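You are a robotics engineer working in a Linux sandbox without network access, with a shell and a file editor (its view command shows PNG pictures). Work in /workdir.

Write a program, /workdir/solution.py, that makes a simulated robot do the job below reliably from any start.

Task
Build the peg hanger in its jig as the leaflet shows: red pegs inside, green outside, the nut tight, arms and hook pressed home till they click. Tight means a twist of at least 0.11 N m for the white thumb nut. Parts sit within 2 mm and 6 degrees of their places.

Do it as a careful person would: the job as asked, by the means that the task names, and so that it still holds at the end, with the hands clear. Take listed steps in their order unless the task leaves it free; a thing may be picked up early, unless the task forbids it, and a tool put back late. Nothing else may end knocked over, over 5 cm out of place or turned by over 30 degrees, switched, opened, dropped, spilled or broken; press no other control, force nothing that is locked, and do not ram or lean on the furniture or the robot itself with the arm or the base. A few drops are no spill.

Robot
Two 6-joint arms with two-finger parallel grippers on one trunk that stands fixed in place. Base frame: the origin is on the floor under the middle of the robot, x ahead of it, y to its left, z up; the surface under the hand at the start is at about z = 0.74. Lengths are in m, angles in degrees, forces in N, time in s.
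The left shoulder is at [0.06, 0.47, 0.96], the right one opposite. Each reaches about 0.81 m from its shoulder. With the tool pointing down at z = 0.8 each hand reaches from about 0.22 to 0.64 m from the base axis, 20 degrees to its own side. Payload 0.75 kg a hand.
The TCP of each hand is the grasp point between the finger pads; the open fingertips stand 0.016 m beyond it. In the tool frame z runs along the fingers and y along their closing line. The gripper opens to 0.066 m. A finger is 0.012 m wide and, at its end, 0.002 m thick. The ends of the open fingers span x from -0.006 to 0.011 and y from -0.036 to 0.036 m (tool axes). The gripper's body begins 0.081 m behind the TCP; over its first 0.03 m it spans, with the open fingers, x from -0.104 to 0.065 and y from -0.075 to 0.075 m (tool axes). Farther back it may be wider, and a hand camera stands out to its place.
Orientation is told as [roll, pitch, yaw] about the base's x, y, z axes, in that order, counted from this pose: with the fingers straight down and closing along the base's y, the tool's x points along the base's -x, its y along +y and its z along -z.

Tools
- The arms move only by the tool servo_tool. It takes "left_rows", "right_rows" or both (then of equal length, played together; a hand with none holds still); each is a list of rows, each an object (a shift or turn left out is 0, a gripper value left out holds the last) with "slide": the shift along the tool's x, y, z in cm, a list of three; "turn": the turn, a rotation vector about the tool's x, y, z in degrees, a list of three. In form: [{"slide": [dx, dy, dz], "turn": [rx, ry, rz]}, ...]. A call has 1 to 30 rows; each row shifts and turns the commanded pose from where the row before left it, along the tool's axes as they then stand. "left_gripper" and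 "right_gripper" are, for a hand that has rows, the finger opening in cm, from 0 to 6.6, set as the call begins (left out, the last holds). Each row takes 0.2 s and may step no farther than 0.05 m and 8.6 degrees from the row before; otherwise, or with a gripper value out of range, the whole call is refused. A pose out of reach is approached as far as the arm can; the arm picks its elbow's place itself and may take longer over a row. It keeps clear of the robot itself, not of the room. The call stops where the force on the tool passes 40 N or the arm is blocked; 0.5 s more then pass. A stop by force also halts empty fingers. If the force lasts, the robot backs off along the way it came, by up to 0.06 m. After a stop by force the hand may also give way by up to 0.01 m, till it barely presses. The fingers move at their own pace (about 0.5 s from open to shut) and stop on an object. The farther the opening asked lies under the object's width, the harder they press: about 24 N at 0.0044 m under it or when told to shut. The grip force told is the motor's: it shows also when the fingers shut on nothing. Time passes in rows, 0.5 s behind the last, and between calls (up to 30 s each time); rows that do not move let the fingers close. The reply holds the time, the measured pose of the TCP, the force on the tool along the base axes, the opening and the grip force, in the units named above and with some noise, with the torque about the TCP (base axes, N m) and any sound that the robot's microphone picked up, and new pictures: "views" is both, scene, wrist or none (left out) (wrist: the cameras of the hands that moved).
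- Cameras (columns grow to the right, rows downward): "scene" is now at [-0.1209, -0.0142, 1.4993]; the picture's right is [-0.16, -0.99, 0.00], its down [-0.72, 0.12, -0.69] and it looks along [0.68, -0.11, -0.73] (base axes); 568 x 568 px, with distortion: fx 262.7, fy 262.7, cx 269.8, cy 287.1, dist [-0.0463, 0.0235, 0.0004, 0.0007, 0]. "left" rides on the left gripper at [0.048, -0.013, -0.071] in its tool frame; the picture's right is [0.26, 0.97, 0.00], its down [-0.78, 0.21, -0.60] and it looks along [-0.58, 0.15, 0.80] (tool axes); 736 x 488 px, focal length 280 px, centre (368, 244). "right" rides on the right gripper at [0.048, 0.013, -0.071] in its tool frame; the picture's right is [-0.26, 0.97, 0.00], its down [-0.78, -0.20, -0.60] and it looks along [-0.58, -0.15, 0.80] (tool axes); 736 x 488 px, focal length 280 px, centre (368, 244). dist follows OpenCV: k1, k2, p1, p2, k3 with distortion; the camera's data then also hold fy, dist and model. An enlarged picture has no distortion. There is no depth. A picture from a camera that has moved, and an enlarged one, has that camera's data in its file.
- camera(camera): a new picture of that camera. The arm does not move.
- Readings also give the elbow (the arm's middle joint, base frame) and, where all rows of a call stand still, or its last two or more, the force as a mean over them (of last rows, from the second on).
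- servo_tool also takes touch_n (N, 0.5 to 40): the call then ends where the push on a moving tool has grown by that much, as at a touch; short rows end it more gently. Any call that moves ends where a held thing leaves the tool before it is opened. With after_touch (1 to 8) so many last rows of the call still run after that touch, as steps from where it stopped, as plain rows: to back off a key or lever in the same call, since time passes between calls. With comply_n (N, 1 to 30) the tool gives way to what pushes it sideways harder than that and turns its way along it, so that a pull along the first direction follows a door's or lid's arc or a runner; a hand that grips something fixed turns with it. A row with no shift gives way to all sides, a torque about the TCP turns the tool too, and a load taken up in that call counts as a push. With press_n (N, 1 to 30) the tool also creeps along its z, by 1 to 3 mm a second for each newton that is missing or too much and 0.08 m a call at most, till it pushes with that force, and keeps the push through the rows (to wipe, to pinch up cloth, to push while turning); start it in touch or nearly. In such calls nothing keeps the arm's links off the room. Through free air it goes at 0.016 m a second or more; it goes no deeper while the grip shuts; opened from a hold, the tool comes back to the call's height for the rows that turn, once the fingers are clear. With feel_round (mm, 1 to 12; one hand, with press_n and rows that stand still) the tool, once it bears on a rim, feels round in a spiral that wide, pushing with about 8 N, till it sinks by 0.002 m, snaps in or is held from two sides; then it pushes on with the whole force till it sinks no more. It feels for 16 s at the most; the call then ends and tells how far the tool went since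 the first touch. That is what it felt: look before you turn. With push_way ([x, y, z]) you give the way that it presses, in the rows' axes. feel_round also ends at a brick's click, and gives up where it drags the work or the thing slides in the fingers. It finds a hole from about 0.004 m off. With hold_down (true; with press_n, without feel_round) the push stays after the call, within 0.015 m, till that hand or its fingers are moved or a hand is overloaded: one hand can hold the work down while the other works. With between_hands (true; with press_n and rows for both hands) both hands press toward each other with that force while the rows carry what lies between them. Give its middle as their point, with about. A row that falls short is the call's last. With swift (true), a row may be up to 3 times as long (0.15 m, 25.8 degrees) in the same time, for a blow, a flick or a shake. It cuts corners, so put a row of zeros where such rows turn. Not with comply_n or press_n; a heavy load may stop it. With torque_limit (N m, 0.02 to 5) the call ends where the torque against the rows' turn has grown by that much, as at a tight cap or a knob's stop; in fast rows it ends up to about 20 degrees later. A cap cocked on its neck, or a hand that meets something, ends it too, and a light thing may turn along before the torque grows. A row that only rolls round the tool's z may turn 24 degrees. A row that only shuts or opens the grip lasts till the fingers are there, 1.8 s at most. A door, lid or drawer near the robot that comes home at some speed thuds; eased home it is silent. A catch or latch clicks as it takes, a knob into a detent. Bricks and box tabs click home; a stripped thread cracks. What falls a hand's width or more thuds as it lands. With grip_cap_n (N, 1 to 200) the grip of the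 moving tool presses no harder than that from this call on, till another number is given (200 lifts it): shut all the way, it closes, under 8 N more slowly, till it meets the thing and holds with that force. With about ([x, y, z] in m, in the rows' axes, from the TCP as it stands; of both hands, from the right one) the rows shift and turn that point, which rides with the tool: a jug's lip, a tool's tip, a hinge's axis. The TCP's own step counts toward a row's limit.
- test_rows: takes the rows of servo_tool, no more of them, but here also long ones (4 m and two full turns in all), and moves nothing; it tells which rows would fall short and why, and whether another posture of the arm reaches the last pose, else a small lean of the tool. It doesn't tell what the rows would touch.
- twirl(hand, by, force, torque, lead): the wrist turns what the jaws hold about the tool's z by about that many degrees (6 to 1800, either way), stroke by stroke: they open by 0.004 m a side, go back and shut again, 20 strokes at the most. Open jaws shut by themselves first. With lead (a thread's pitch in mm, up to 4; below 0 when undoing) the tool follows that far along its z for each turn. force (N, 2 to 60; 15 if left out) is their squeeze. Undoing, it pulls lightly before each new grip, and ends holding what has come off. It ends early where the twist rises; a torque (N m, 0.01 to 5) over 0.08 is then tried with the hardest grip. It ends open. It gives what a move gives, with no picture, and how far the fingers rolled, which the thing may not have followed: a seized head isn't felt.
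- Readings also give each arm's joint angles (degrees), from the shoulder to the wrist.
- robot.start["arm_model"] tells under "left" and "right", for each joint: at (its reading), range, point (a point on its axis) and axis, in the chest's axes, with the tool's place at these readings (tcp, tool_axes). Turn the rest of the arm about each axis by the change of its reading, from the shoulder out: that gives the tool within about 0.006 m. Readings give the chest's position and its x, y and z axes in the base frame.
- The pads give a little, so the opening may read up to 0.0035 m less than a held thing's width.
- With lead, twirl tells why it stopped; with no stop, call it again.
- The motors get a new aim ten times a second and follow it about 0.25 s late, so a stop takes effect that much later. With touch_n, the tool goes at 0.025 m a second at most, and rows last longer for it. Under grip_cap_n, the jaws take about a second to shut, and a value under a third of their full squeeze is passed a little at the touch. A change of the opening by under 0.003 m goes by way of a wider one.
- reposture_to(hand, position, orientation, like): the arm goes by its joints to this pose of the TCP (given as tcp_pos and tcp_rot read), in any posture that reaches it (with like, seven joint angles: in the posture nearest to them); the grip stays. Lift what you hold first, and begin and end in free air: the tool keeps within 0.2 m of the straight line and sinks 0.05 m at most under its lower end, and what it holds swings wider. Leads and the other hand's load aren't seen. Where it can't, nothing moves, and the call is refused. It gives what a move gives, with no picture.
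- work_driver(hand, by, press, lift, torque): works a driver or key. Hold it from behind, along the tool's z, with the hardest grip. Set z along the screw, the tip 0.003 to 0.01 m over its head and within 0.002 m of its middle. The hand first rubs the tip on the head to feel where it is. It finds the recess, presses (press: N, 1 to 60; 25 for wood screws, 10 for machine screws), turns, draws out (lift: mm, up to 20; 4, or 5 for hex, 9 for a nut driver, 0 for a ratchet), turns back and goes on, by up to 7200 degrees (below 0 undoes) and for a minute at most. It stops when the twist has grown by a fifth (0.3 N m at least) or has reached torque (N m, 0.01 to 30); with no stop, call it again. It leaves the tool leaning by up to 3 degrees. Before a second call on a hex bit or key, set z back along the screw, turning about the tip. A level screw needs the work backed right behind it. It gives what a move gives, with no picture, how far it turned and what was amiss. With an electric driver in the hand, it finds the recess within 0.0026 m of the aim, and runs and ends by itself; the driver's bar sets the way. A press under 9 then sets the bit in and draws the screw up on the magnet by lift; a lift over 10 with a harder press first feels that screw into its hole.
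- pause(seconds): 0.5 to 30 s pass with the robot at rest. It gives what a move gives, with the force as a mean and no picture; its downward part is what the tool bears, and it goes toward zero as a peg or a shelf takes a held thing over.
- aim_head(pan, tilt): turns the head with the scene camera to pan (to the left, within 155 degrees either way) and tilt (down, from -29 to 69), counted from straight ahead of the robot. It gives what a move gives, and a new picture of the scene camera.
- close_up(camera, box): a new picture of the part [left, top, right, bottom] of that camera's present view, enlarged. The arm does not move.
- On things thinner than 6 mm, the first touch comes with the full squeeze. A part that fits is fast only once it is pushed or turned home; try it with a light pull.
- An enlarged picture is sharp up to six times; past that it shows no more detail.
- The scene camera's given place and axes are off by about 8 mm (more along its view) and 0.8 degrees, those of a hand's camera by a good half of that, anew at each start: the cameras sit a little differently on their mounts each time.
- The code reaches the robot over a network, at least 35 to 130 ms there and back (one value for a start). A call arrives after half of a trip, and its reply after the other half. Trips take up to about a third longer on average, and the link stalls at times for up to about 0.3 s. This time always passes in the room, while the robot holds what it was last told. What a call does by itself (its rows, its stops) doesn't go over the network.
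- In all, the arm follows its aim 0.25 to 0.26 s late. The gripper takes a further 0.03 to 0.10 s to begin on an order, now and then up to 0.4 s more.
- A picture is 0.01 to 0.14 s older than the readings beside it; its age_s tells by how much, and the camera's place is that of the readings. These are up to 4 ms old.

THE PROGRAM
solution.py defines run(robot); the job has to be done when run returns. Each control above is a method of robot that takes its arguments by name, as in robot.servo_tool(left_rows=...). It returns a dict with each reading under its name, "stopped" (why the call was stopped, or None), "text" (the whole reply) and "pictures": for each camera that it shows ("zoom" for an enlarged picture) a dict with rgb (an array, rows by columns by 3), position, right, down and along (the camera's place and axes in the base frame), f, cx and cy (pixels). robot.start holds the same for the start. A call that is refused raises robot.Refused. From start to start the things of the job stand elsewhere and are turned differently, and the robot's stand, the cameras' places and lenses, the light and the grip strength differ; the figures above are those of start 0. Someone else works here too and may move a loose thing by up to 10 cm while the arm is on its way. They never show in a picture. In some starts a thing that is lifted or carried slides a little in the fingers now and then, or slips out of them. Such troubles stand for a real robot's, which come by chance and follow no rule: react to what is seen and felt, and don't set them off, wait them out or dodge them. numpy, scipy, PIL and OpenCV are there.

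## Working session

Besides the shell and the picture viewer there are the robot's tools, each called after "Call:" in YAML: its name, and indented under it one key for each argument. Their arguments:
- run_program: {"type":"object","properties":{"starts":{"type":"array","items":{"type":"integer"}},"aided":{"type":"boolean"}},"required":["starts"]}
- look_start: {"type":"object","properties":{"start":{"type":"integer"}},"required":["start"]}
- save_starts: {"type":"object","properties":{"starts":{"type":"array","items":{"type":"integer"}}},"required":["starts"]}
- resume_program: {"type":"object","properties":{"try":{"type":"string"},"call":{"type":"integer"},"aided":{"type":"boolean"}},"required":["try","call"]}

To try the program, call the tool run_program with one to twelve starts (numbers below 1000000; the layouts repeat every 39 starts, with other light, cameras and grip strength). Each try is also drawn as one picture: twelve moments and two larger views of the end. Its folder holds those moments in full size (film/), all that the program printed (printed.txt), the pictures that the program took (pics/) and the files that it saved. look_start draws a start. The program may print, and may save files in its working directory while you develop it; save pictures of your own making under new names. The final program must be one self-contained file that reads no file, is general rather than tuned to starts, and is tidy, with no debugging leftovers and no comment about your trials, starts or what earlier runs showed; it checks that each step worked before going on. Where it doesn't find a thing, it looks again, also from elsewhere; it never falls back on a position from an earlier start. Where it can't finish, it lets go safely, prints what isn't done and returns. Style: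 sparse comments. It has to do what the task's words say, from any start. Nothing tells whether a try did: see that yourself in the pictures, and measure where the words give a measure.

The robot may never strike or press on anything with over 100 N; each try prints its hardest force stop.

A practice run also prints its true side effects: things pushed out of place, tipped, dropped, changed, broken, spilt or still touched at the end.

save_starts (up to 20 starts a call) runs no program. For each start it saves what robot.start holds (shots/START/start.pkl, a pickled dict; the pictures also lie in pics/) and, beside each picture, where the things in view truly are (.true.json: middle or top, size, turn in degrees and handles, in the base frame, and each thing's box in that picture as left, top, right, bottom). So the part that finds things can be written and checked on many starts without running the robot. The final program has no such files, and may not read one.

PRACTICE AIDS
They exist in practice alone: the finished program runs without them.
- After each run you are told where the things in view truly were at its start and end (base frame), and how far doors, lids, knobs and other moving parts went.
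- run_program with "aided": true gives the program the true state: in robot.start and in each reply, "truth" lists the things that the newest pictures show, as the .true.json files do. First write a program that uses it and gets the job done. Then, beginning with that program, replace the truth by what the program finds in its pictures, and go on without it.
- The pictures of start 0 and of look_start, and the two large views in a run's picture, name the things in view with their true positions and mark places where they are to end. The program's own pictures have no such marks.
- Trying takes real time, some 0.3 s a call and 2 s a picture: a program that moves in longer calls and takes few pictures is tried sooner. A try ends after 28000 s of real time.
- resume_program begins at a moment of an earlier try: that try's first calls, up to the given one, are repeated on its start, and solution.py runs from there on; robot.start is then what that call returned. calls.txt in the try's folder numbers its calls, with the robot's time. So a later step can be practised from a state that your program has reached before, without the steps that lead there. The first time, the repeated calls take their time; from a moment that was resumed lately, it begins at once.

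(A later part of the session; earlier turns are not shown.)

```bash
cd /workdir/dev; cat p7_job.py
```

```text
# ---------------------------------------------------------------- the job

SHOVE = spread([1.2, 1.2, 0], [0, 0, 0.4])
ROUGH = spread([8, 8, 0.3], [0.05, 0.05, 5])
PITCH = 0.002
STROKE = 280 * DEG
TWIST = 0.22
VIEWS = (30, 0), (20, 25), (20, -25)


class Seat:
    """Where a part belongs on its base, and how far above that its leading end meets the rim."""

    def __init__(self, base, place, yaw, entry, turns=TURNS[:1]):
        self.base, self.local, self.entry = base, flat(np.array(place) * MM, yaw * DEG), entry * MM
        self.turns = turns

    @property
    def world(self):
        return self.base.world @ self.local

    def height(self, part):
        return carry(inv(self.world) @ part.world, part.kind.tip)[2] - part.kind.tip[2]

    def offset(self, part):
        return norm(carry(inv(self.world) @ part.world, part.kind.tip)[:2])

    def has(self, part, height=0.002):
        return (self.offset(part) < 0.003 and abs(self.height(part)) < height
                and slant(part.world[:3, 2], self.world[:3, 2]) < 6 * DEG)

    def tool(self, hand, height):
        """The tool pose that has the held part at that height over its place."""
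        return self.base.world @ raised(self.local, height) @ inv(hand.held.local)


class Job(Bench):
    def __init__(self, robot):
        super().__init__(robot)
        self.board = Body('board', BOARD, WOOD, self.table, flat(Z * 0.009), spread(0, 0))
        self.rack = Body('rack', RACK, WOOD, self.table, flat(Z * 0.075), spread(0, 0))
        self.jig = Body('jig', JIG, WOOD, self.table, flat(Z * 0.091), spread(0, 0))
        self.holders = self.board, self.rack, self.jig
        self.hub = Body('hub', HUB, PURPLE, self.jig, np.eye(4), spread(0.1, 0.1))
        self.arms = [Part('arm', ARMS, WHITE, self.board, (-16, y, 12)) for y in (90, 30, -30, -90)]
        self.disc = Part('cover disc', DISCS, PURPLE, self.board, (-80, 80, 0))
        self.nut = Part('thumb nut', NUTS, WHITE, self.board, (-80, 0, 0))
        self.hook = Part('hook', HOOKS, PURPLE, self.board, (-80, -80, 0), -90)
        self.reds = [Part('red peg', PEGS, RED, self.rack, (-50, y, 0)) for y in (75, 25, -25, -75)]
        self.greens = [Part('green peg', PEGS, GREEN, self.rack, (30, y, 0)) for y in (75, 25, -25, -75)]
        self.parts = [self.disc, *self.arms, self.nut, self.hook, *self.reds, *self.greens]
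        self.todo = [*self.arms, self.disc, self.nut, *self.reds, *self.greens, self.hook]

    # ------------------------------------------------------------ finding

    def riders(self, holder):
        return [b for b in (self.hub, *self.parts) if b.base is holder and (b in self.things or holder not in self.things)]

    def confirm(self, hand, holder):
        parts = self.riders(holder)
        fits = [seen(fit) for fit in self.look(hand, parts, holder=holder) if fit is not None]
        return bool(fits) and np.mean(fits) > 0.5

    def orient(self, hand, yaw):
        """Tries the jig at all turns within 45 degrees of `yaw`, and keeps the one that fits best."""
        parts, place, options = self.riders(self.jig), self.jig.local[:3, 3], []
        pic = self.snap(hand, np.vstack([b.points for b in parts]), 0.03)
        for turn in np.arange(-42, 43, 12) * DEG:
            self.jig.put(self.table, flat(place, yaw + turn), ROUGH)
            options.append((Sighting(pic, self.eye(hand), self.jig, self.visible(hand), parts).fit or 0, self.jig.local))
        self.jig.put(self.table, max(options, key=lambda option: option[0])[1], ROUGH)
        track(pic, self.eye(hand), self.jig, self.visible(hand), parts)

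    def discover(self, holder, tiles):
        """Finds a holder anywhere on the table by the parts that ride on it."""
        parts, last = self.riders(holder), holder.local
        self.things = [b for b in self.things if b not in (holder, *parts)]
        places = self.locate(holder, parts, tiles)
        self.things += [holder, *parts]
        for place in places:
            holder.put(self.table, flat((*place[:2, 3], last[2, 3]), heading(place[:3, 0])), ROUGH)
            if holder is self.jig:
                self.orient(None, heading(last[:3, 0]))
            if self.confirm(None, holder):
                return True
        holder.put(self.table, last, SHOVE)
        return False

    def survey(self):
        for hand in self.hands:
            hand.move(raised(hand.tool.world, max(0, 1.03 - hand.tool.place[2])))
            self.park(hand)
            if not self.calibrate(hand):
                raise Trouble(f'the {hand.name} camera does not show its fingers')
        self.snap(None)
        tiles = self.tiles()
        for holder in self.holders:
            if not self.discover(holder, tiles):
                raise Trouble(f'the {holder.name} is not to be seen')
        for holder in self.holders:
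            hand = self.nearest(holder.place)
            self.view(hand, holder.place, 0.27)
            if holder is self.jig:
                self.orient(hand, 0)
            self.confirm(hand, holder)
        for hand in self.hands:
            self.park(hand)

    def review(self):
        """Follows the holders that are no longer where they were."""
        for hand in self.hands:
            self.park(hand)
        for holder in self.holders:
            if (holder is self.jig or len(self.riders(holder)) > 1) and not self.confirm(None, holder):
                if not self.discover(holder, self.tiles()) and holder is self.jig:
                    raise Trouble('the hub is not to be seen in its jig')

    def find(self, part, seat):
        for hand in self.hands:
            if norm((hand.tool.place - part.place)[:2]) < 0.3:
                self.park(hand)
        if part in self.things and (self.look(None, [part])[0] or 0) > 0.6:
            return
        self.review()
        if part not in self.things:
            self.things.append(part)
        before = part.parent, part.local, part.rise
        for parent, local, rise in (before, part.origin, (seat.base, seat.local, seat.entry + 0.01)):
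            part.put(parent, local, spread(1.5, 2))
            part.rise = rise
            if (self.look(None, [part])[0] or 0) > 0.7:
                return
        self.hunt(part, carry(before[0].world, before[1][:3, 3]))

    def outlooks(self, point):
        """Yields (hand or None, picture) of the table, at first near the point, then from the hands' own cameras."""
        point = np.r_[point[:2], self.table.place[2]]
        yield None, self.snap(None, point[None], 0.16)
        for _, pic in self.tiles():
            yield None, pic
        for place in (point, *[(x, y, point[2]) for x in (0.55, 0.35) for y in (-0.15, -0.45, 0.15)]):
            for hand in self.hands:
                if norm(hand.joints.shoulder - place) < 0.85:
                    self.make_way(hand, place)
                    self.view(hand, np.array(place), 0.38, 10)
                    yield hand, self.snap(hand, np.array([place]), 0.2)

    def hunt(self, part, point):
        part.rise = 0.025
        for hand, pic in self.outlooks(point):
            self.things = [b for b in self.things if b is not part]
            fit, T = self.spot(part, pic, hand)
            if fit < 0.6:
                continue
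            middle = carry(T, part.mesh.middle)
            near = self.nearest(middle)
            self.make_way(near, middle)
            self.view(near, middle, 0.3)
            fit, T = self.spot(part, self.snap(near, middle[None], part.mesh.radius + 0.04), near)
            sure = fit > 0.7 or seen(fit) and norm(carry(T, part.mesh.middle) - middle) < 0.015
            if sure:
                part.put(self.table, inv(self.table.world) @ T, LYING)
                self.things.append(part)
                self.look(near, [part])
            self.park(near)
            if sure:
                self.look(None, [part])
                return
        raise Trouble(f'the {part.name} is not to be seen')

    # ------------------------------------------------------------ carrying

    def pick(self, part, hand, hold):
        wide = min(part.kind.width + 14, OPEN)
        self.make_way(hand, part.place)
        self.travel(hand, raised(part.world @ hold, 0.05), OPEN)
        for height in (0.02, 0):
            if not seen(self.look(hand, [part])[0]):
                raise Mishap(f'the {part.name} is not where it was')
            hand.move(raised(part.world @ hold, height), grip=wide, pace=0.008 + height, rest=1)
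        hand.settle(part.world @ hold, Z * 0.012, across=1.5, up=1.2)
        hand.grip(0, 3, grip_cap_n=200)
        part.base.doubt(SHOVE)
        if abs(hand.width - part.kind.width) > 4.5:
            hand.grip(wide)
            raise Mishap(f'the {part.name} is not in the fingers')
        part.origin = part.parent, part.local, part.rise
        T = inv(hand.tool.world) @ part.world
        centre = carry(T, part.kind.pinch)
        line = unit(T[:3, :3] @ hold[:3, 1] if part.kind is ARMS else np.cross(T[:3, 2], np.cross(Y, T[:3, 2])))
        R = between(line, Y) @ T[:3, :3]
        part.put(hand.tool, pose(centre * [1, 0, 1] - R @ part.kind.pinch, R), spread([1, 0.4, 1], [1.5, 3, 1.5]))
        hand.held = part
        hand.move(raised(hand.tool.world, part.rise), pace=0.012, rest=1)
        self.regard(hand)

    def regard(self, hand):
        """Sees how the held part sits in the fingers."""
        hand.held.doubt(spread([0.4, 0.15, 0.4], [0.4, 1.2, 0.4]))
        return seen(self.look(hand, [hand.held])[0])

    def lay(self, hand, goal):
        part = hand.held
        self.make_way(hand, goal[:3, 3])
        self.travel(hand, raised(goal, 0.025) @ inv(part.local))
        self.regard(hand)
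        tool = goal @ inv(part.local)
        tool = raised(tool, max(0, self.table.place[2] - carry(tool, gripper_points(round(hand.width))[0])[:, 2].min()))
        hand.move(raised(tool, 0.005), pace=0.012, rest=1)
        hand.settle(raised(tool, 0.004), part.local[:3, 3], across=4, up=2)
        hand.move(raised(tool, -0.002), pace=0.004, free=False, rest=1)
        lying = pose(np.r_[part.place[:2], goal[2, 3]], goal[:3, :3])
        self.release(hand, self.table, inv(self.table.world) @ lying, spread([3, 3, 0.3], [0.4, 0.4, 4]), 0.025)
        self.park(hand)

    def release(self, hand, parent, local, cov, rise):
        part, hand.held = hand.held, None
        part.put(parent, local, cov)
        part.rise = rise
        hand.grip(part.kind.width + 10, 3)
        hand.move(raised(hand.tool.world, 0.09 if part.kind is HOOKS else 0.05), pace=0.015)

    def set_down(self, hand):
        """Lays the held part on the table: on one of its rests if it can, else as it hangs."""
        part = hand.held
        hanging = pose(turn=tool_turn(0, 0, 0)) @ pose(turn=part.local[:3, :3])
        hanging = raised(hanging, 0.004 - carry(hanging, part.mesh.points)[:, 2].min())
        for rest in (*part.kind.rests, hanging):
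            goals = [goal for group in self.free_spots(part, rest) for goal in group]
            goal = self.best_goal(hand, np.reshape(goals, (-1, 4, 4)), 0.025)[1]
            if goal is not None:
                return self.lay(hand, goal)
        raise Trouble(f'there is no room to lay the {part.name} down')

    def relay(self, part, seat, middle=0.0):
        _, hand, hold, goal = self.best_relay(part, seat.world @ seat.turns, seat.entry + 0.015, middle)
        if hand is None:
            raise Trouble(f'there is no way to grip the {part.name}')
        self.pick(part, hand, hold)
        self.lay(hand, goal)

    def fetch(self, part, seat):
        """Gets the part into a hand that can take it to its seat, by way of the table if need be."""
        for _ in range(8):
            goals, drop = seat.world @ seat.turns, seat.entry + 0.015
            for hand in self.hands:
                if hand.held:
                    cost, goal = self.best_goal(hand, goals, drop)
                    if hand.held is part and cost < 45:
                        seat.local = inv(seat.base.world) @ goal
                        return hand
                    self.set_down(hand)
            self.find(part, seat)
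            if self.is_home(part, seat):
                return None
            cost, hand, hold, _ = self.best_carry(part, part.world, part.rise, goals, drop)
            if cost < 25:
                self.pick(part, hand, hold)
            else:
                self.relay(part, seat)
        raise Mishap(f'the {part.name} cannot be brought to its place')

    def withdraw(self):
        """After a mishap: lifts the hands clear, and looks at what they hold."""
        for hand in self.hands:
            part = hand.held
            if part and hand.emptied:
                hand.held = None
                part.put(self.table, inv(self.table.world) @ part.world, LYING)
                self.things.remove(part)
            if hand.tool.place[2] < self.hub.place[2] + 0.12:
                hand.move(raised(hand.tool.world, 0.075), pace=0.012, free=False)
        self.review()
        for hand in self.hands:
            if hand.held and not self.regard(hand):
                self.set_down(hand)

    # ------------------------------------------------------------ fitting

    def is_home(self, part, seat):
        return seat.has(part, 0.014 if part is self.nut else 0.002) and (part.fast or part.kind not in (ARMS, HOOKS))

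    def observe(self, part, seat, hand):
        """Both hands' cameras on what lies round the seat, and on the part; tells how well each saw the part."""
        mouth = carry(seat.world, part.kind.tip + Z * seat.entry)
        around = [b for b in self.riders(self.jig) if b is not part and b.mesh.distance(carry(inv(b.world), [mouth])) < 0.03]
        points = np.vstack([part.points, mouth + 0.03 * np.vstack([np.eye(3), -np.eye(3)])])
        fits = np.array([[fit or 0 for fit in self.look(eye, [*around, part], points)] for eye in (hand, self.other(hand))])
        if fits[:, :-1].max() < 0.5:
            raise Mishap(f'the place for the {part.name} is not where it was')
        return fits[:, -1]

    def enter(self, hand, seat):
        """Brings the held part's leading end into its seat, while the other hand's camera watches."""
        part, place, watcher = hand.held, seat.world[:3, 3], self.other(hand)
        self.make_way(hand, place)
        self.travel(hand, seat.tool(hand, seat.entry + 0.018))
        for lean, swing in VIEWS:
            self.view(watcher, place, 0.33, lean, swing)
            part.doubt(spread([0.4, 0.15, 0.4], [0.4, 1.2, 0.4]))
            fits = self.observe(part, seat, hand)
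            if seen(fits[1]):
                break
        watched = seen(fits[1])
        if not watched and fits[0] < 0.75:
            raise Mishap(f'the {part.name} is not to be seen in the fingers')
        for attempt in range(8):
            hand.move(seat.tool(hand, seat.entry + 0.005), pace=0.005, free=not attempt, rest=1)
            part.doubt(spread(0.3, 0.8))
            if not seen(self.observe(part, seat, hand).max()):
                break
            tip = carry(part.local, part.kind.tip)
            hand.settle(seat.tool(hand, seat.entry + 0.004), tip, across=1.4 if part.kind is PEGS else 1.0, up=1.8)
            below = seat.tool(hand, seat.entry - 0.005)
            hand.move(below, pace=0.002, free=False, rest=1)
            for _ in range(5):
                if seat.height(part) < seat.entry - 0.0025:
                    part.doubt(spread(0.3, 0.8))
                    self.observe(part, seat, hand)
                    if seat.height(part) < seat.entry - 0.0015 and seat.offset(part) < 0.0035:
                        return
                    break
                hand.trim(np.r_[1.5 * hand.miss(below, tip)[:2], -0.001, 0, 0, 0], tip)
        raise Mishap(f'the {part.name} does not go in')

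    def click(self, hand, seat):
        part, self.sounds = hand.held, ''
        for force in (3, 8, 14, 20):
            hand.push(seat.tool(hand, 0), force=force)
            if 'snap' in self.sounds:
                part.fast = True
                break
        hand.push(seat.tool(hand, seat.height(part)), force=0)
        if not part.fast:
            raise Mishap(f'the {part.name} does not click')

    def lower(self, hand, seat, stop):
        part = hand.held
        for height in np.linspace(seat.entry - 0.003, stop, int((seat.entry - stop) / 0.012) + 2)[1:]:
            hand.move(seat.tool(hand, height), pace=0.004, free=False, rest=1)
            if seat.height(part) > height + (0.006 if height > seat.entry - 0.016 else 0.009):
                raise Mishap(f'the {part.name} sticks')

    def fit(self, part, seat):
        hand = self.fetch(part, seat)
        if hand:
            self.enter(hand, seat)
            if part.kind in (ARMS, HOOKS):
                self.click(hand, seat)
            else:
                self.lower(hand, seat, {DISCS: -0.001, NUTS: 0.0095, PEGS: 0.002}[part.kind])
            local = raised(seat.local, 0.0115 * (part is self.nut))
            self.release(hand, seat.base, local, spread([0.5, 0.5, 1], 1.5 if part.kind is PEGS else 0.6), seat.entry + 0.01)
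            self.jig.doubt(SHOVE)
            if not (seen(self.observe(part, seat, hand).max()) and self.is_home(part, seat)):
                raise Mishap(f'the {part.name} is not seated')
        if part is self.nut:
            hand = hand or self.nearest(part.place)
            self.tighten(hand, seat)
        self.todo.remove(part)
        if hand:
            self.park(hand)

    # ------------------------------------------------------------ the nut

    def spindle(self, hand, roll):
        """The tool pose with the pads on the nut and the last joint at `roll`; it leans no more than reach demands."""
        pads = np.array([0.003, 0, 0.016])
        pads = inv(pose(pads, between(Z, pads - hand.joints.wrist)))
        place = carry(self.nut.world, Z * 0.004)
        out = unit((place - hand.joints.shoulder) * [1, 1, 0])
        for lean in np.arange(0, 12, 0.25) * DEG:
            axis = pose(place, between(-Z, out * np.tan(lean) - self.hub.world[:3, 2]) @ tool_turn(0, 0, 0))
            q, spare = hand.joints.guess(axis @ pads)
            if spare > 0.017:
                break
        return axis @ flat((0, 0, 0), roll - q[5] + hand.joints.offsets[5]) @ pads

    def tighten(self, hand, seat):
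        def twist(reply):
            return -np.array(reply[hand.name + '_ft_torque']) @ hand.tool.world[:3, 2]

        start, wide, idle, near = -STROKE / 2, NUTS.width + 14, [], False
        self.travel(hand, raised(self.spindle(hand, start), 0.025), wide)
        self.view(self.other(hand), self.nut.place, 0.33, *VIEWS[0])
        for _ in range(20):
            rolls = np.linspace(hand.joints.q[5], start, 5)[1:]
            hand.move(*[self.spindle(hand, roll) for roll in rolls], pace=0.01, rest=2)
            self.jig.doubt(SHOVE * 0.3)
            self.nut.doubt(spread([0.1, 0.1, 0.8], 0))
            if not seen(self.observe(self.nut, seat, hand).max()):
                raise Mishap('the thumb nut is out of sight')
            turn = min((seat.height(self.nut) - 0.0005) / PITCH * 2 * np.pi, STROKE)
            hand.settle(self.spindle(hand, start), Z * 0.014, across=1.5, up=1.5)
            if turn > 40 * DEG and not (near and seat.height(self.nut) < 0.003):
                hand.grip(0, 3, grip_cap_n=12)
                reply = hand.push(*[raised(self.spindle(hand, start + t), -PITCH * t / (2 * np.pi))
                                    for t in np.linspace(0, turn, 5)], force=2, pace=0.01, rest=0, torque_limit=0.1)
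                near = bool(reply['stopped'])
                idle += [] if near else [twist(reply)]
                self.nut.correct(np.r_[-Z * PITCH * (hand.joints.q[5] - start) / (2 * np.pi), 0, 0, 0])
            else:
                hand.grip(0, 3, grip_cap_n=200)
                roll, last, near = start, 0, False
                while roll < STROKE / 2 and norm(hand.miss(self.spindle(hand, roll), Z * 0.014)[:2]) < 0.0045:
                    roll += (8 if last < 0.06 else 4) * DEG
                    now = twist(hand.push(self.spindle(hand, roll), force=1, rest=0)) - np.median(idle or 0.1)
                    if now > TWIST and last > 0.7 * TWIST:
                        hand.grip(wide, 2)
                        hand.move(raised(hand.tool.world, 0.05), pace=0.015)
                        return
                    last = now
            hand.push(self.spindle(hand, hand.joints.q[5]), force=0, rest=0)
            hand.grip(wide, 2)
        raise Mishap('the thumb nut does not get tight')

    # ------------------------------------------------------------ the leaflet's steps

    def seat_for(self, part):
        yaws = (0, 90, -90, 180)
        if part.kind is ARMS:
            yaw = yaws[self.arms.index(part)]
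            return Seat(self.hub, rot(Z * yaw * DEG) @ X * 20, yaw, 12)
        if part.kind is PEGS:
            k, x = (self.reds.index(part), 52) if part.colour == RED else (self.greens.index(part), 104)
            return Seat(self.arms[k], (x, 0, 9), -yaws[k], 58, TURNS[::12 if part.parent is self.rack else 1])
        if part is self.hook:
            return Seat(self.hub, (0, 0, 36), -90, 12)
        return Seat(self.hub, (0, 0, 9), 0, 39, TURNS) if part is self.disc else Seat(self.hub, (0, 0, 20), 0, 28, TURNS)

    def set_hook_aside(self, seat):
        """The hook stands in the way of the gripper on the board."""
        hook = self.hook
        for hand in self.hands:
            if hand.held:
                return self.set_down(hand)
        self.find(hook, seat)
        if hook.parent is self.board:
            self.relay(hook, seat, -0.15)

    def persist(self, step):
        for attempt in range(8):
            try:
                if attempt:
                    self.withdraw()
                return step()
            except Mishap as mishap:
                last = mishap
                print(f'{mishap}; trying again')
        raise Trouble(last)

    def build(self):
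        if not self.things[1:]:
            self.survey()
            self.persist(lambda: self.set_hook_aside(self.seat_for(self.hook)))
        while self.todo:
            self.persist(lambda: self.fit(self.todo[0], self.seat_for(self.todo[0])))
        for hand in self.hands:
            self.park(hand)
```

```bash
cd /workdir/dev; cat dbg.py; cat sim0.py; cat ed.py
```

```text
# ======== dev only
import pickle, time, os
np.set_printoptions(precision=1, suppress=True, linewidth=220)
LOG, OUT, T0 = [], open('trace.txt', 'w'), time.time()
def say(*a):
    _print('%4d' % len(LOG), *a, file=OUT); OUT.flush()
def show6(d): return '%s mm %s deg' % (d[:3] / MM, d[3:] / DEG)
class Logged:
    def __init__(s, robot): s.r = robot; s.start = robot.start; s.Refused = getattr(robot, 'Refused', Exception)
    def __getattr__(s, name):
        def f(**kw):
            t = time.time(); r = getattr(s.r, name)(**kw)
            LOG.append(dict(name=name, kw=kw, wall=time.time() - t, reply={k: (v if k != 'pictures' else {c: {a: b for a, b in p.items() if a != 'rgb'} for c, p in v.items()}) for k, v in r.items()}))
            odd = [k + ': ' + str(v) for k, v in r.items() if k not in s.start and 'mean force' not in k and 'allow a turn' not in k and k != 'truth']
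            if name not in ('camera', 'close_up') and (odd or r['stopped']): say('   !!', name, odd, r['stopped'])
            return r
        return f
_track = track
def track(pic, camera, body, bodies, riders=(), slacks=()):
    TRIED.clear(); before, G = body.belief.relative(body, camera)
    TRACKS.append(dict(n=len(LOG), wood=pic.wood, cov=G @ body.belief.cov @ G.T, body=item(body, camera), riders=[item(b, camera) for b in riders], others=[item(b, camera) for b in bodies if b is not body and b not in riders]))
    fit = _track(pic, camera, body, bodies, riders, slacks)
    T, G = body.belief.relative(body, camera)
    say('   see', pic.source, body.name, None if fit is None else round(fit, 2), show6(gap(T, before)), ('TRIED ' + str(TRIED)) if len(TRIED) > 1 else '')
    TRACKS[-1].update(fit=fit, after=T)
    if not hasattr(pic, 'seen'): pic.seen = []
    pic.seen.append((body, fit)); PENDING[:] = [pic, camera, list(bodies), len(LOG)]
    draw()
    return fit
PENDING, TRACKS, TRIED = [], [], []
_solve = Sighting.solve
def solve(s, *a):
    f = _solve(s, *a); TRIED.append(f and round(float(f), 2)); return f
Sighting.solve = solve
_spot = Bench.spot
def spot(s, part, pic, hand):
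    TRIED.clear(); t = time.time(); fit, T = _spot(s, part, pic, hand)
    say('SPOT', part.name, hand and hand.name, round(fit, 2), *(() if T is None else (carry(T, part.mesh.middle) / MM, 'up', T[2, :3] * 10)), TRIED, round(time.time() - t, 1)); return fit, T
Bench.spot = spot
_print = print
def print(*a):
    if a and 'file' not in str(a): say('PRINT', *a)
    _print(len(LOG), *a)
def item(b, camera): return b.name, MESHES.get(id(b.mesh)) or ('fingers', WIDTHS.get(id(b.mesh))), inv(camera.world) @ b.world, b.colour
def draw():
    pic, camera, bodies, n = PENDING
    bodies = [b for b, _ in pic.seen] + [b for b in bodies if all(b is not c for c, _ in pic.seen)]
    pic.scene = [(b.mesh, inv(camera.world) @ b.world, b.colour) for b in bodies]; SCENES[n] = ([(b.name, b.mesh is b.mesh and (MESHES.get(id(b.mesh)) or ('fingers', WIDTHS.get(id(b.mesh)))), T, c) for b, (m, T, c) in zip(bodies, pic.scene)], [f for _, f in pic.seen], pic.wood)
SCENES, WIDTHS = {}, {}
MESHES = {id(v): k for k, v in list(globals().items()) if isinstance(v, Mesh)}
_fingers = fingers
def fingers(w):
    m = _fingers(w); WIDTHS[id(m)] = w; return m
_snap = Bench.snap
def snap(s, hand, *a):
    p = _snap(s, hand, *a); p.source = hand.name if hand else 'scene'; return p
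Bench.snap = snap
def wrap_hand(name):
    f = getattr(Hand, name)
    def g(s, *a, **k):
        q0 = s.joints.q; r = f(s, *a, **k)
        if name == 'send': LOG[-1].update(hand=s.name, aim=s.aim.copy(), q=s.joints.q.copy(), q0=q0, sag=s.sag(s.joints.q)); return r
        d = gap(s.tool.world, a[-1]) if name in ('move', 'push') else -s.miss(a[0], a[1] if len(a) > 1 else np.zeros(3)) if name == 'settle' else None
        say(s.name, name, r if name == 'settle' else '', 'at', s.tool.place / MM, '' if d is None else 'err ' + show6(d), 'w %.1f' % s.width, 'F', s.force, 'Tz %.2f' % (np.array(LOG[-1]['reply'].get(s.name + '_ft_torque', Z * 0)) @ s.tool.world[:3, 2]), ('asked ' + str(a[0][:3] / MM)) if name == 'trim' else '')
        return r
    setattr(Hand, name, g)
for n_ in ('send', 'move', 'settle', 'push', 'grip', 'trim'): wrap_hand(n_)
def truth(job):
    for b in job.things:
        W = b.world; say('  est', b.name, carry(W, b.mesh.middle) / MM, 'yaw %.1f tilt %.1f' % (heading(W[:3, 0]) / DEG, slant(W[:3, 2]) / DEG))
    for h in job.hands: say('  ', h.name, 'offsets', h.joints.offsets / DEG, 'mount', show6(gap(h.camera.local, h.mount)))
def run(robot):
    r = Logged(robot); job = restore(r) if CKPT else Job(r)
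    try: main(job)
    except Exception:
        import traceback; say(traceback.format_exc()); print(traceback.format_exc().splitlines()[-1])
    finally:
        truth(job); say('wall', time.time() - T0, 'cpu', time.process_time())
        pickle.dump((LOG, SCENES, {k: v for k, v in robot.start.items()}), open('log.pkl', 'wb')); pickle.dump(TRACKS, open('tracks.pkl', 'wb'))

def tell(name, plan, part):
    cost, hand, hold, goal = plan
    say('PLAN', name, round(cost, 1), hand and hand.name, *(() if hand is None else ('pick lean %.0f yaw %.0f' % (slant(-(part.world @ hold)[:3, 2]) / DEG, heading(-(part.world @ hold)[:3, 0]) / DEG), 'goal', goal[:3, 3] / MM, 'yaw %.0f' % (heading(goal[:3, 0]) / DEG), 'lean %.0f' % (slant(-(goal @ hold)[:3, 2]) / DEG))))
def dump(j, name):
    F = j.belief.frames; ix = lambda f: None if f is None else F.index(f)
    pickle.dump(dict(start=j.robot.start, frames=[(ix(f.parent), f.local, {k: v for k, v in vars(f).items() if isinstance(v, (int, float, bool, str))}) for f in F], origins=[(ix(p.origin[0]), *p.origin[1:]) for p in j.parts], cov=j.belief.cov, things=[ix(t) for t in j.things], wood=j.wood, todo=[ix(t) for t in j.todo],
                     hands=[(h.aim, ix(h.held), h.joints.q, h.joints.offsets) for h in j.hands]), open(name + '.ckpt', 'wb'))
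    say('CKPT', name)
def restore(r):
    s = pickle.load(open(CKPT, 'rb')); now = r.start; r.start = s['start']; j = Job(r); F = j.belief.frames; at = lambda i: None if i is None else F[i]
    for f, (p, local, extra) in zip(F, s['frames']): f.parent, f.local = at(p), local; vars(f).update(extra)
    j.belief.cov, j.things, j.wood = s['cov'], [F[i] for i in s['things']], s['wood']
    j.todo = [F[i] for i in s['todo']]
    for p, o in zip(j.parts, s.get('origins', [])): p.origin = (F[o[0]], *o[1:])
    for h, (aim, held, q, offsets) in zip(j.hands, s['hands']):
        h.aim, h.held, h.joints.q, h.joints.offsets = aim, at(held), q, offsets; h.joints.correct(0)
        if 'left_width' in now: h.read(now)
    return j
CKPT = None
_height = Seat.height
def height(s, part):
    h = _height(s, part); T = inv(s.world) @ part.world
    say('REL', part.name, 'tip', (carry(T, part.kind.tip) - part.kind.tip) / MM, 'turn', rotvec(T) / DEG); return h
Seat.height = height
def announce(cls, name):
    f = getattr(cls, name)
    def g(s, *a, **k):
        if name in ('fit', 'withdraw'): dump(s, 'c%04d' % len(LOG))
        say('>>', name.upper(), *[getattr(x, 'name', '') for x in a])
        r = f(s, *a, **k)
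        return r
    setattr(cls, name, g)
for n_ in ('fit', 'pick', 'lay', 'enter', 'click', 'lower', 'tighten', 'find', 'hunt', 'review', 'withdraw', 'set_down', 'discover'): announce(Job, n_)
_pick = Job.pick
def pick(s, part, hand, hold):
    T = part.world @ hold; say('PLAN', part.name, hand.name, 'at', part.place / MM, 'lean %.0f yaw %.0f' % (slant(-T[:3, 2]) / DEG, heading(-T[:3, 0]) / DEG)); return _pick(s, part, hand, hold)
Job.pick = pick
# crude offline check of the planner (no pictures)
import sys,pickle,os
os.chdir('/workdir/tmp'); exec(open('/workdir/solution.py').read())
import json
class R: pass
for s in map(int,sys.argv[1:]):
    r=R(); r.start=pickle.load(open('/workdir/shots/%d/start.pkl'%s,'rb')); j=Job(r)
    th=json.load(open('/workdir/shots/%d/pics/000_scene.true.json'%s))['things']
    nut=[t for t in th if 'nut' in t['name']][0]; arm=[t for t in th if 'arm' in t['name']][0]; yaw=arm['yaw']*DEG
    j.board.local=flat([*nut['centre'][:2],0.009],yaw)@flat([0.08,0,0]); j.rack.local=flat([0.57,-0.45,0.075]); j.jig.local=flat([0.555,-0.15,0.091])
    j.things+=[j.board,j.rack,j.jig,j.hub,*j.arms,j.disc,j.nut,j.hook,*j.reds,*j.greens]
    say=print; H=j.hub.world
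    def do(part,goals,drop,relay=True,final=True):
        t=time.time()
        if relay:
            plan=j.best_relay(part,goals,drop,-0.15*(part is j.hook)); tell(part.name+' relay %.1fs'%(time.time()-t),plan,part); part.put(j.room,plan[3],spread(1,1)); part.rise=0.025
        if final:
            t=time.time(); plan=j.best_carry(part,part.world,part.rise,goals,drop); tell(part.name+' %.1fs'%(time.time()-t),plan,part); part.put(j.room,goals[0] if plan[3] is None else plan[3],spread(1,1))
    hk=(H@flat(Z*0.033,-np.pi/2))[None]
    do(j.hook,hk,0.03,final=False)
    for a,y in zip(j.arms,(0,90,-90,180)): do(a,(H@flat((0,0,0),y*DEG)@flat(X*0.02))[None],0.025)
    do(j.disc,H@flat(Z*0.009)@TURNS,0.05); do(j.nut,H@flat(Z*0.02)@TURNS,0.035)
    for pegs,x in ((j.reds,0.072),(j.greens,0.124)):
        for p,y in zip(pegs,(0,90,-90,180)): do(p,flat(carry(H@flat((0,0,0),y*DEG),[x,0,0.009]))[None]@TURNS[::12],0.066,False)
    do(j.hook,hk,0.03,False)
def sub(f,*pairs):
    f='/workdir/dev/'+f; s=open(f).read()
    for a,b in zip(pairs[::2],pairs[1::2]):
        assert s.count(a)==1,(f,s.count(a),a)
        s=s.replace(a,b)
    open(f,'w').write(s)
def swap(f,start,end,new):
    f='/workdir/dev/'+f; s=open(f).read(); assert s.count(start)==1,(s.count(start),start); a=s.index(start); b=s.index(end,a+1) if end else len(s)
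    open(f,'w').write(s[:a]+new+s[b:])
```

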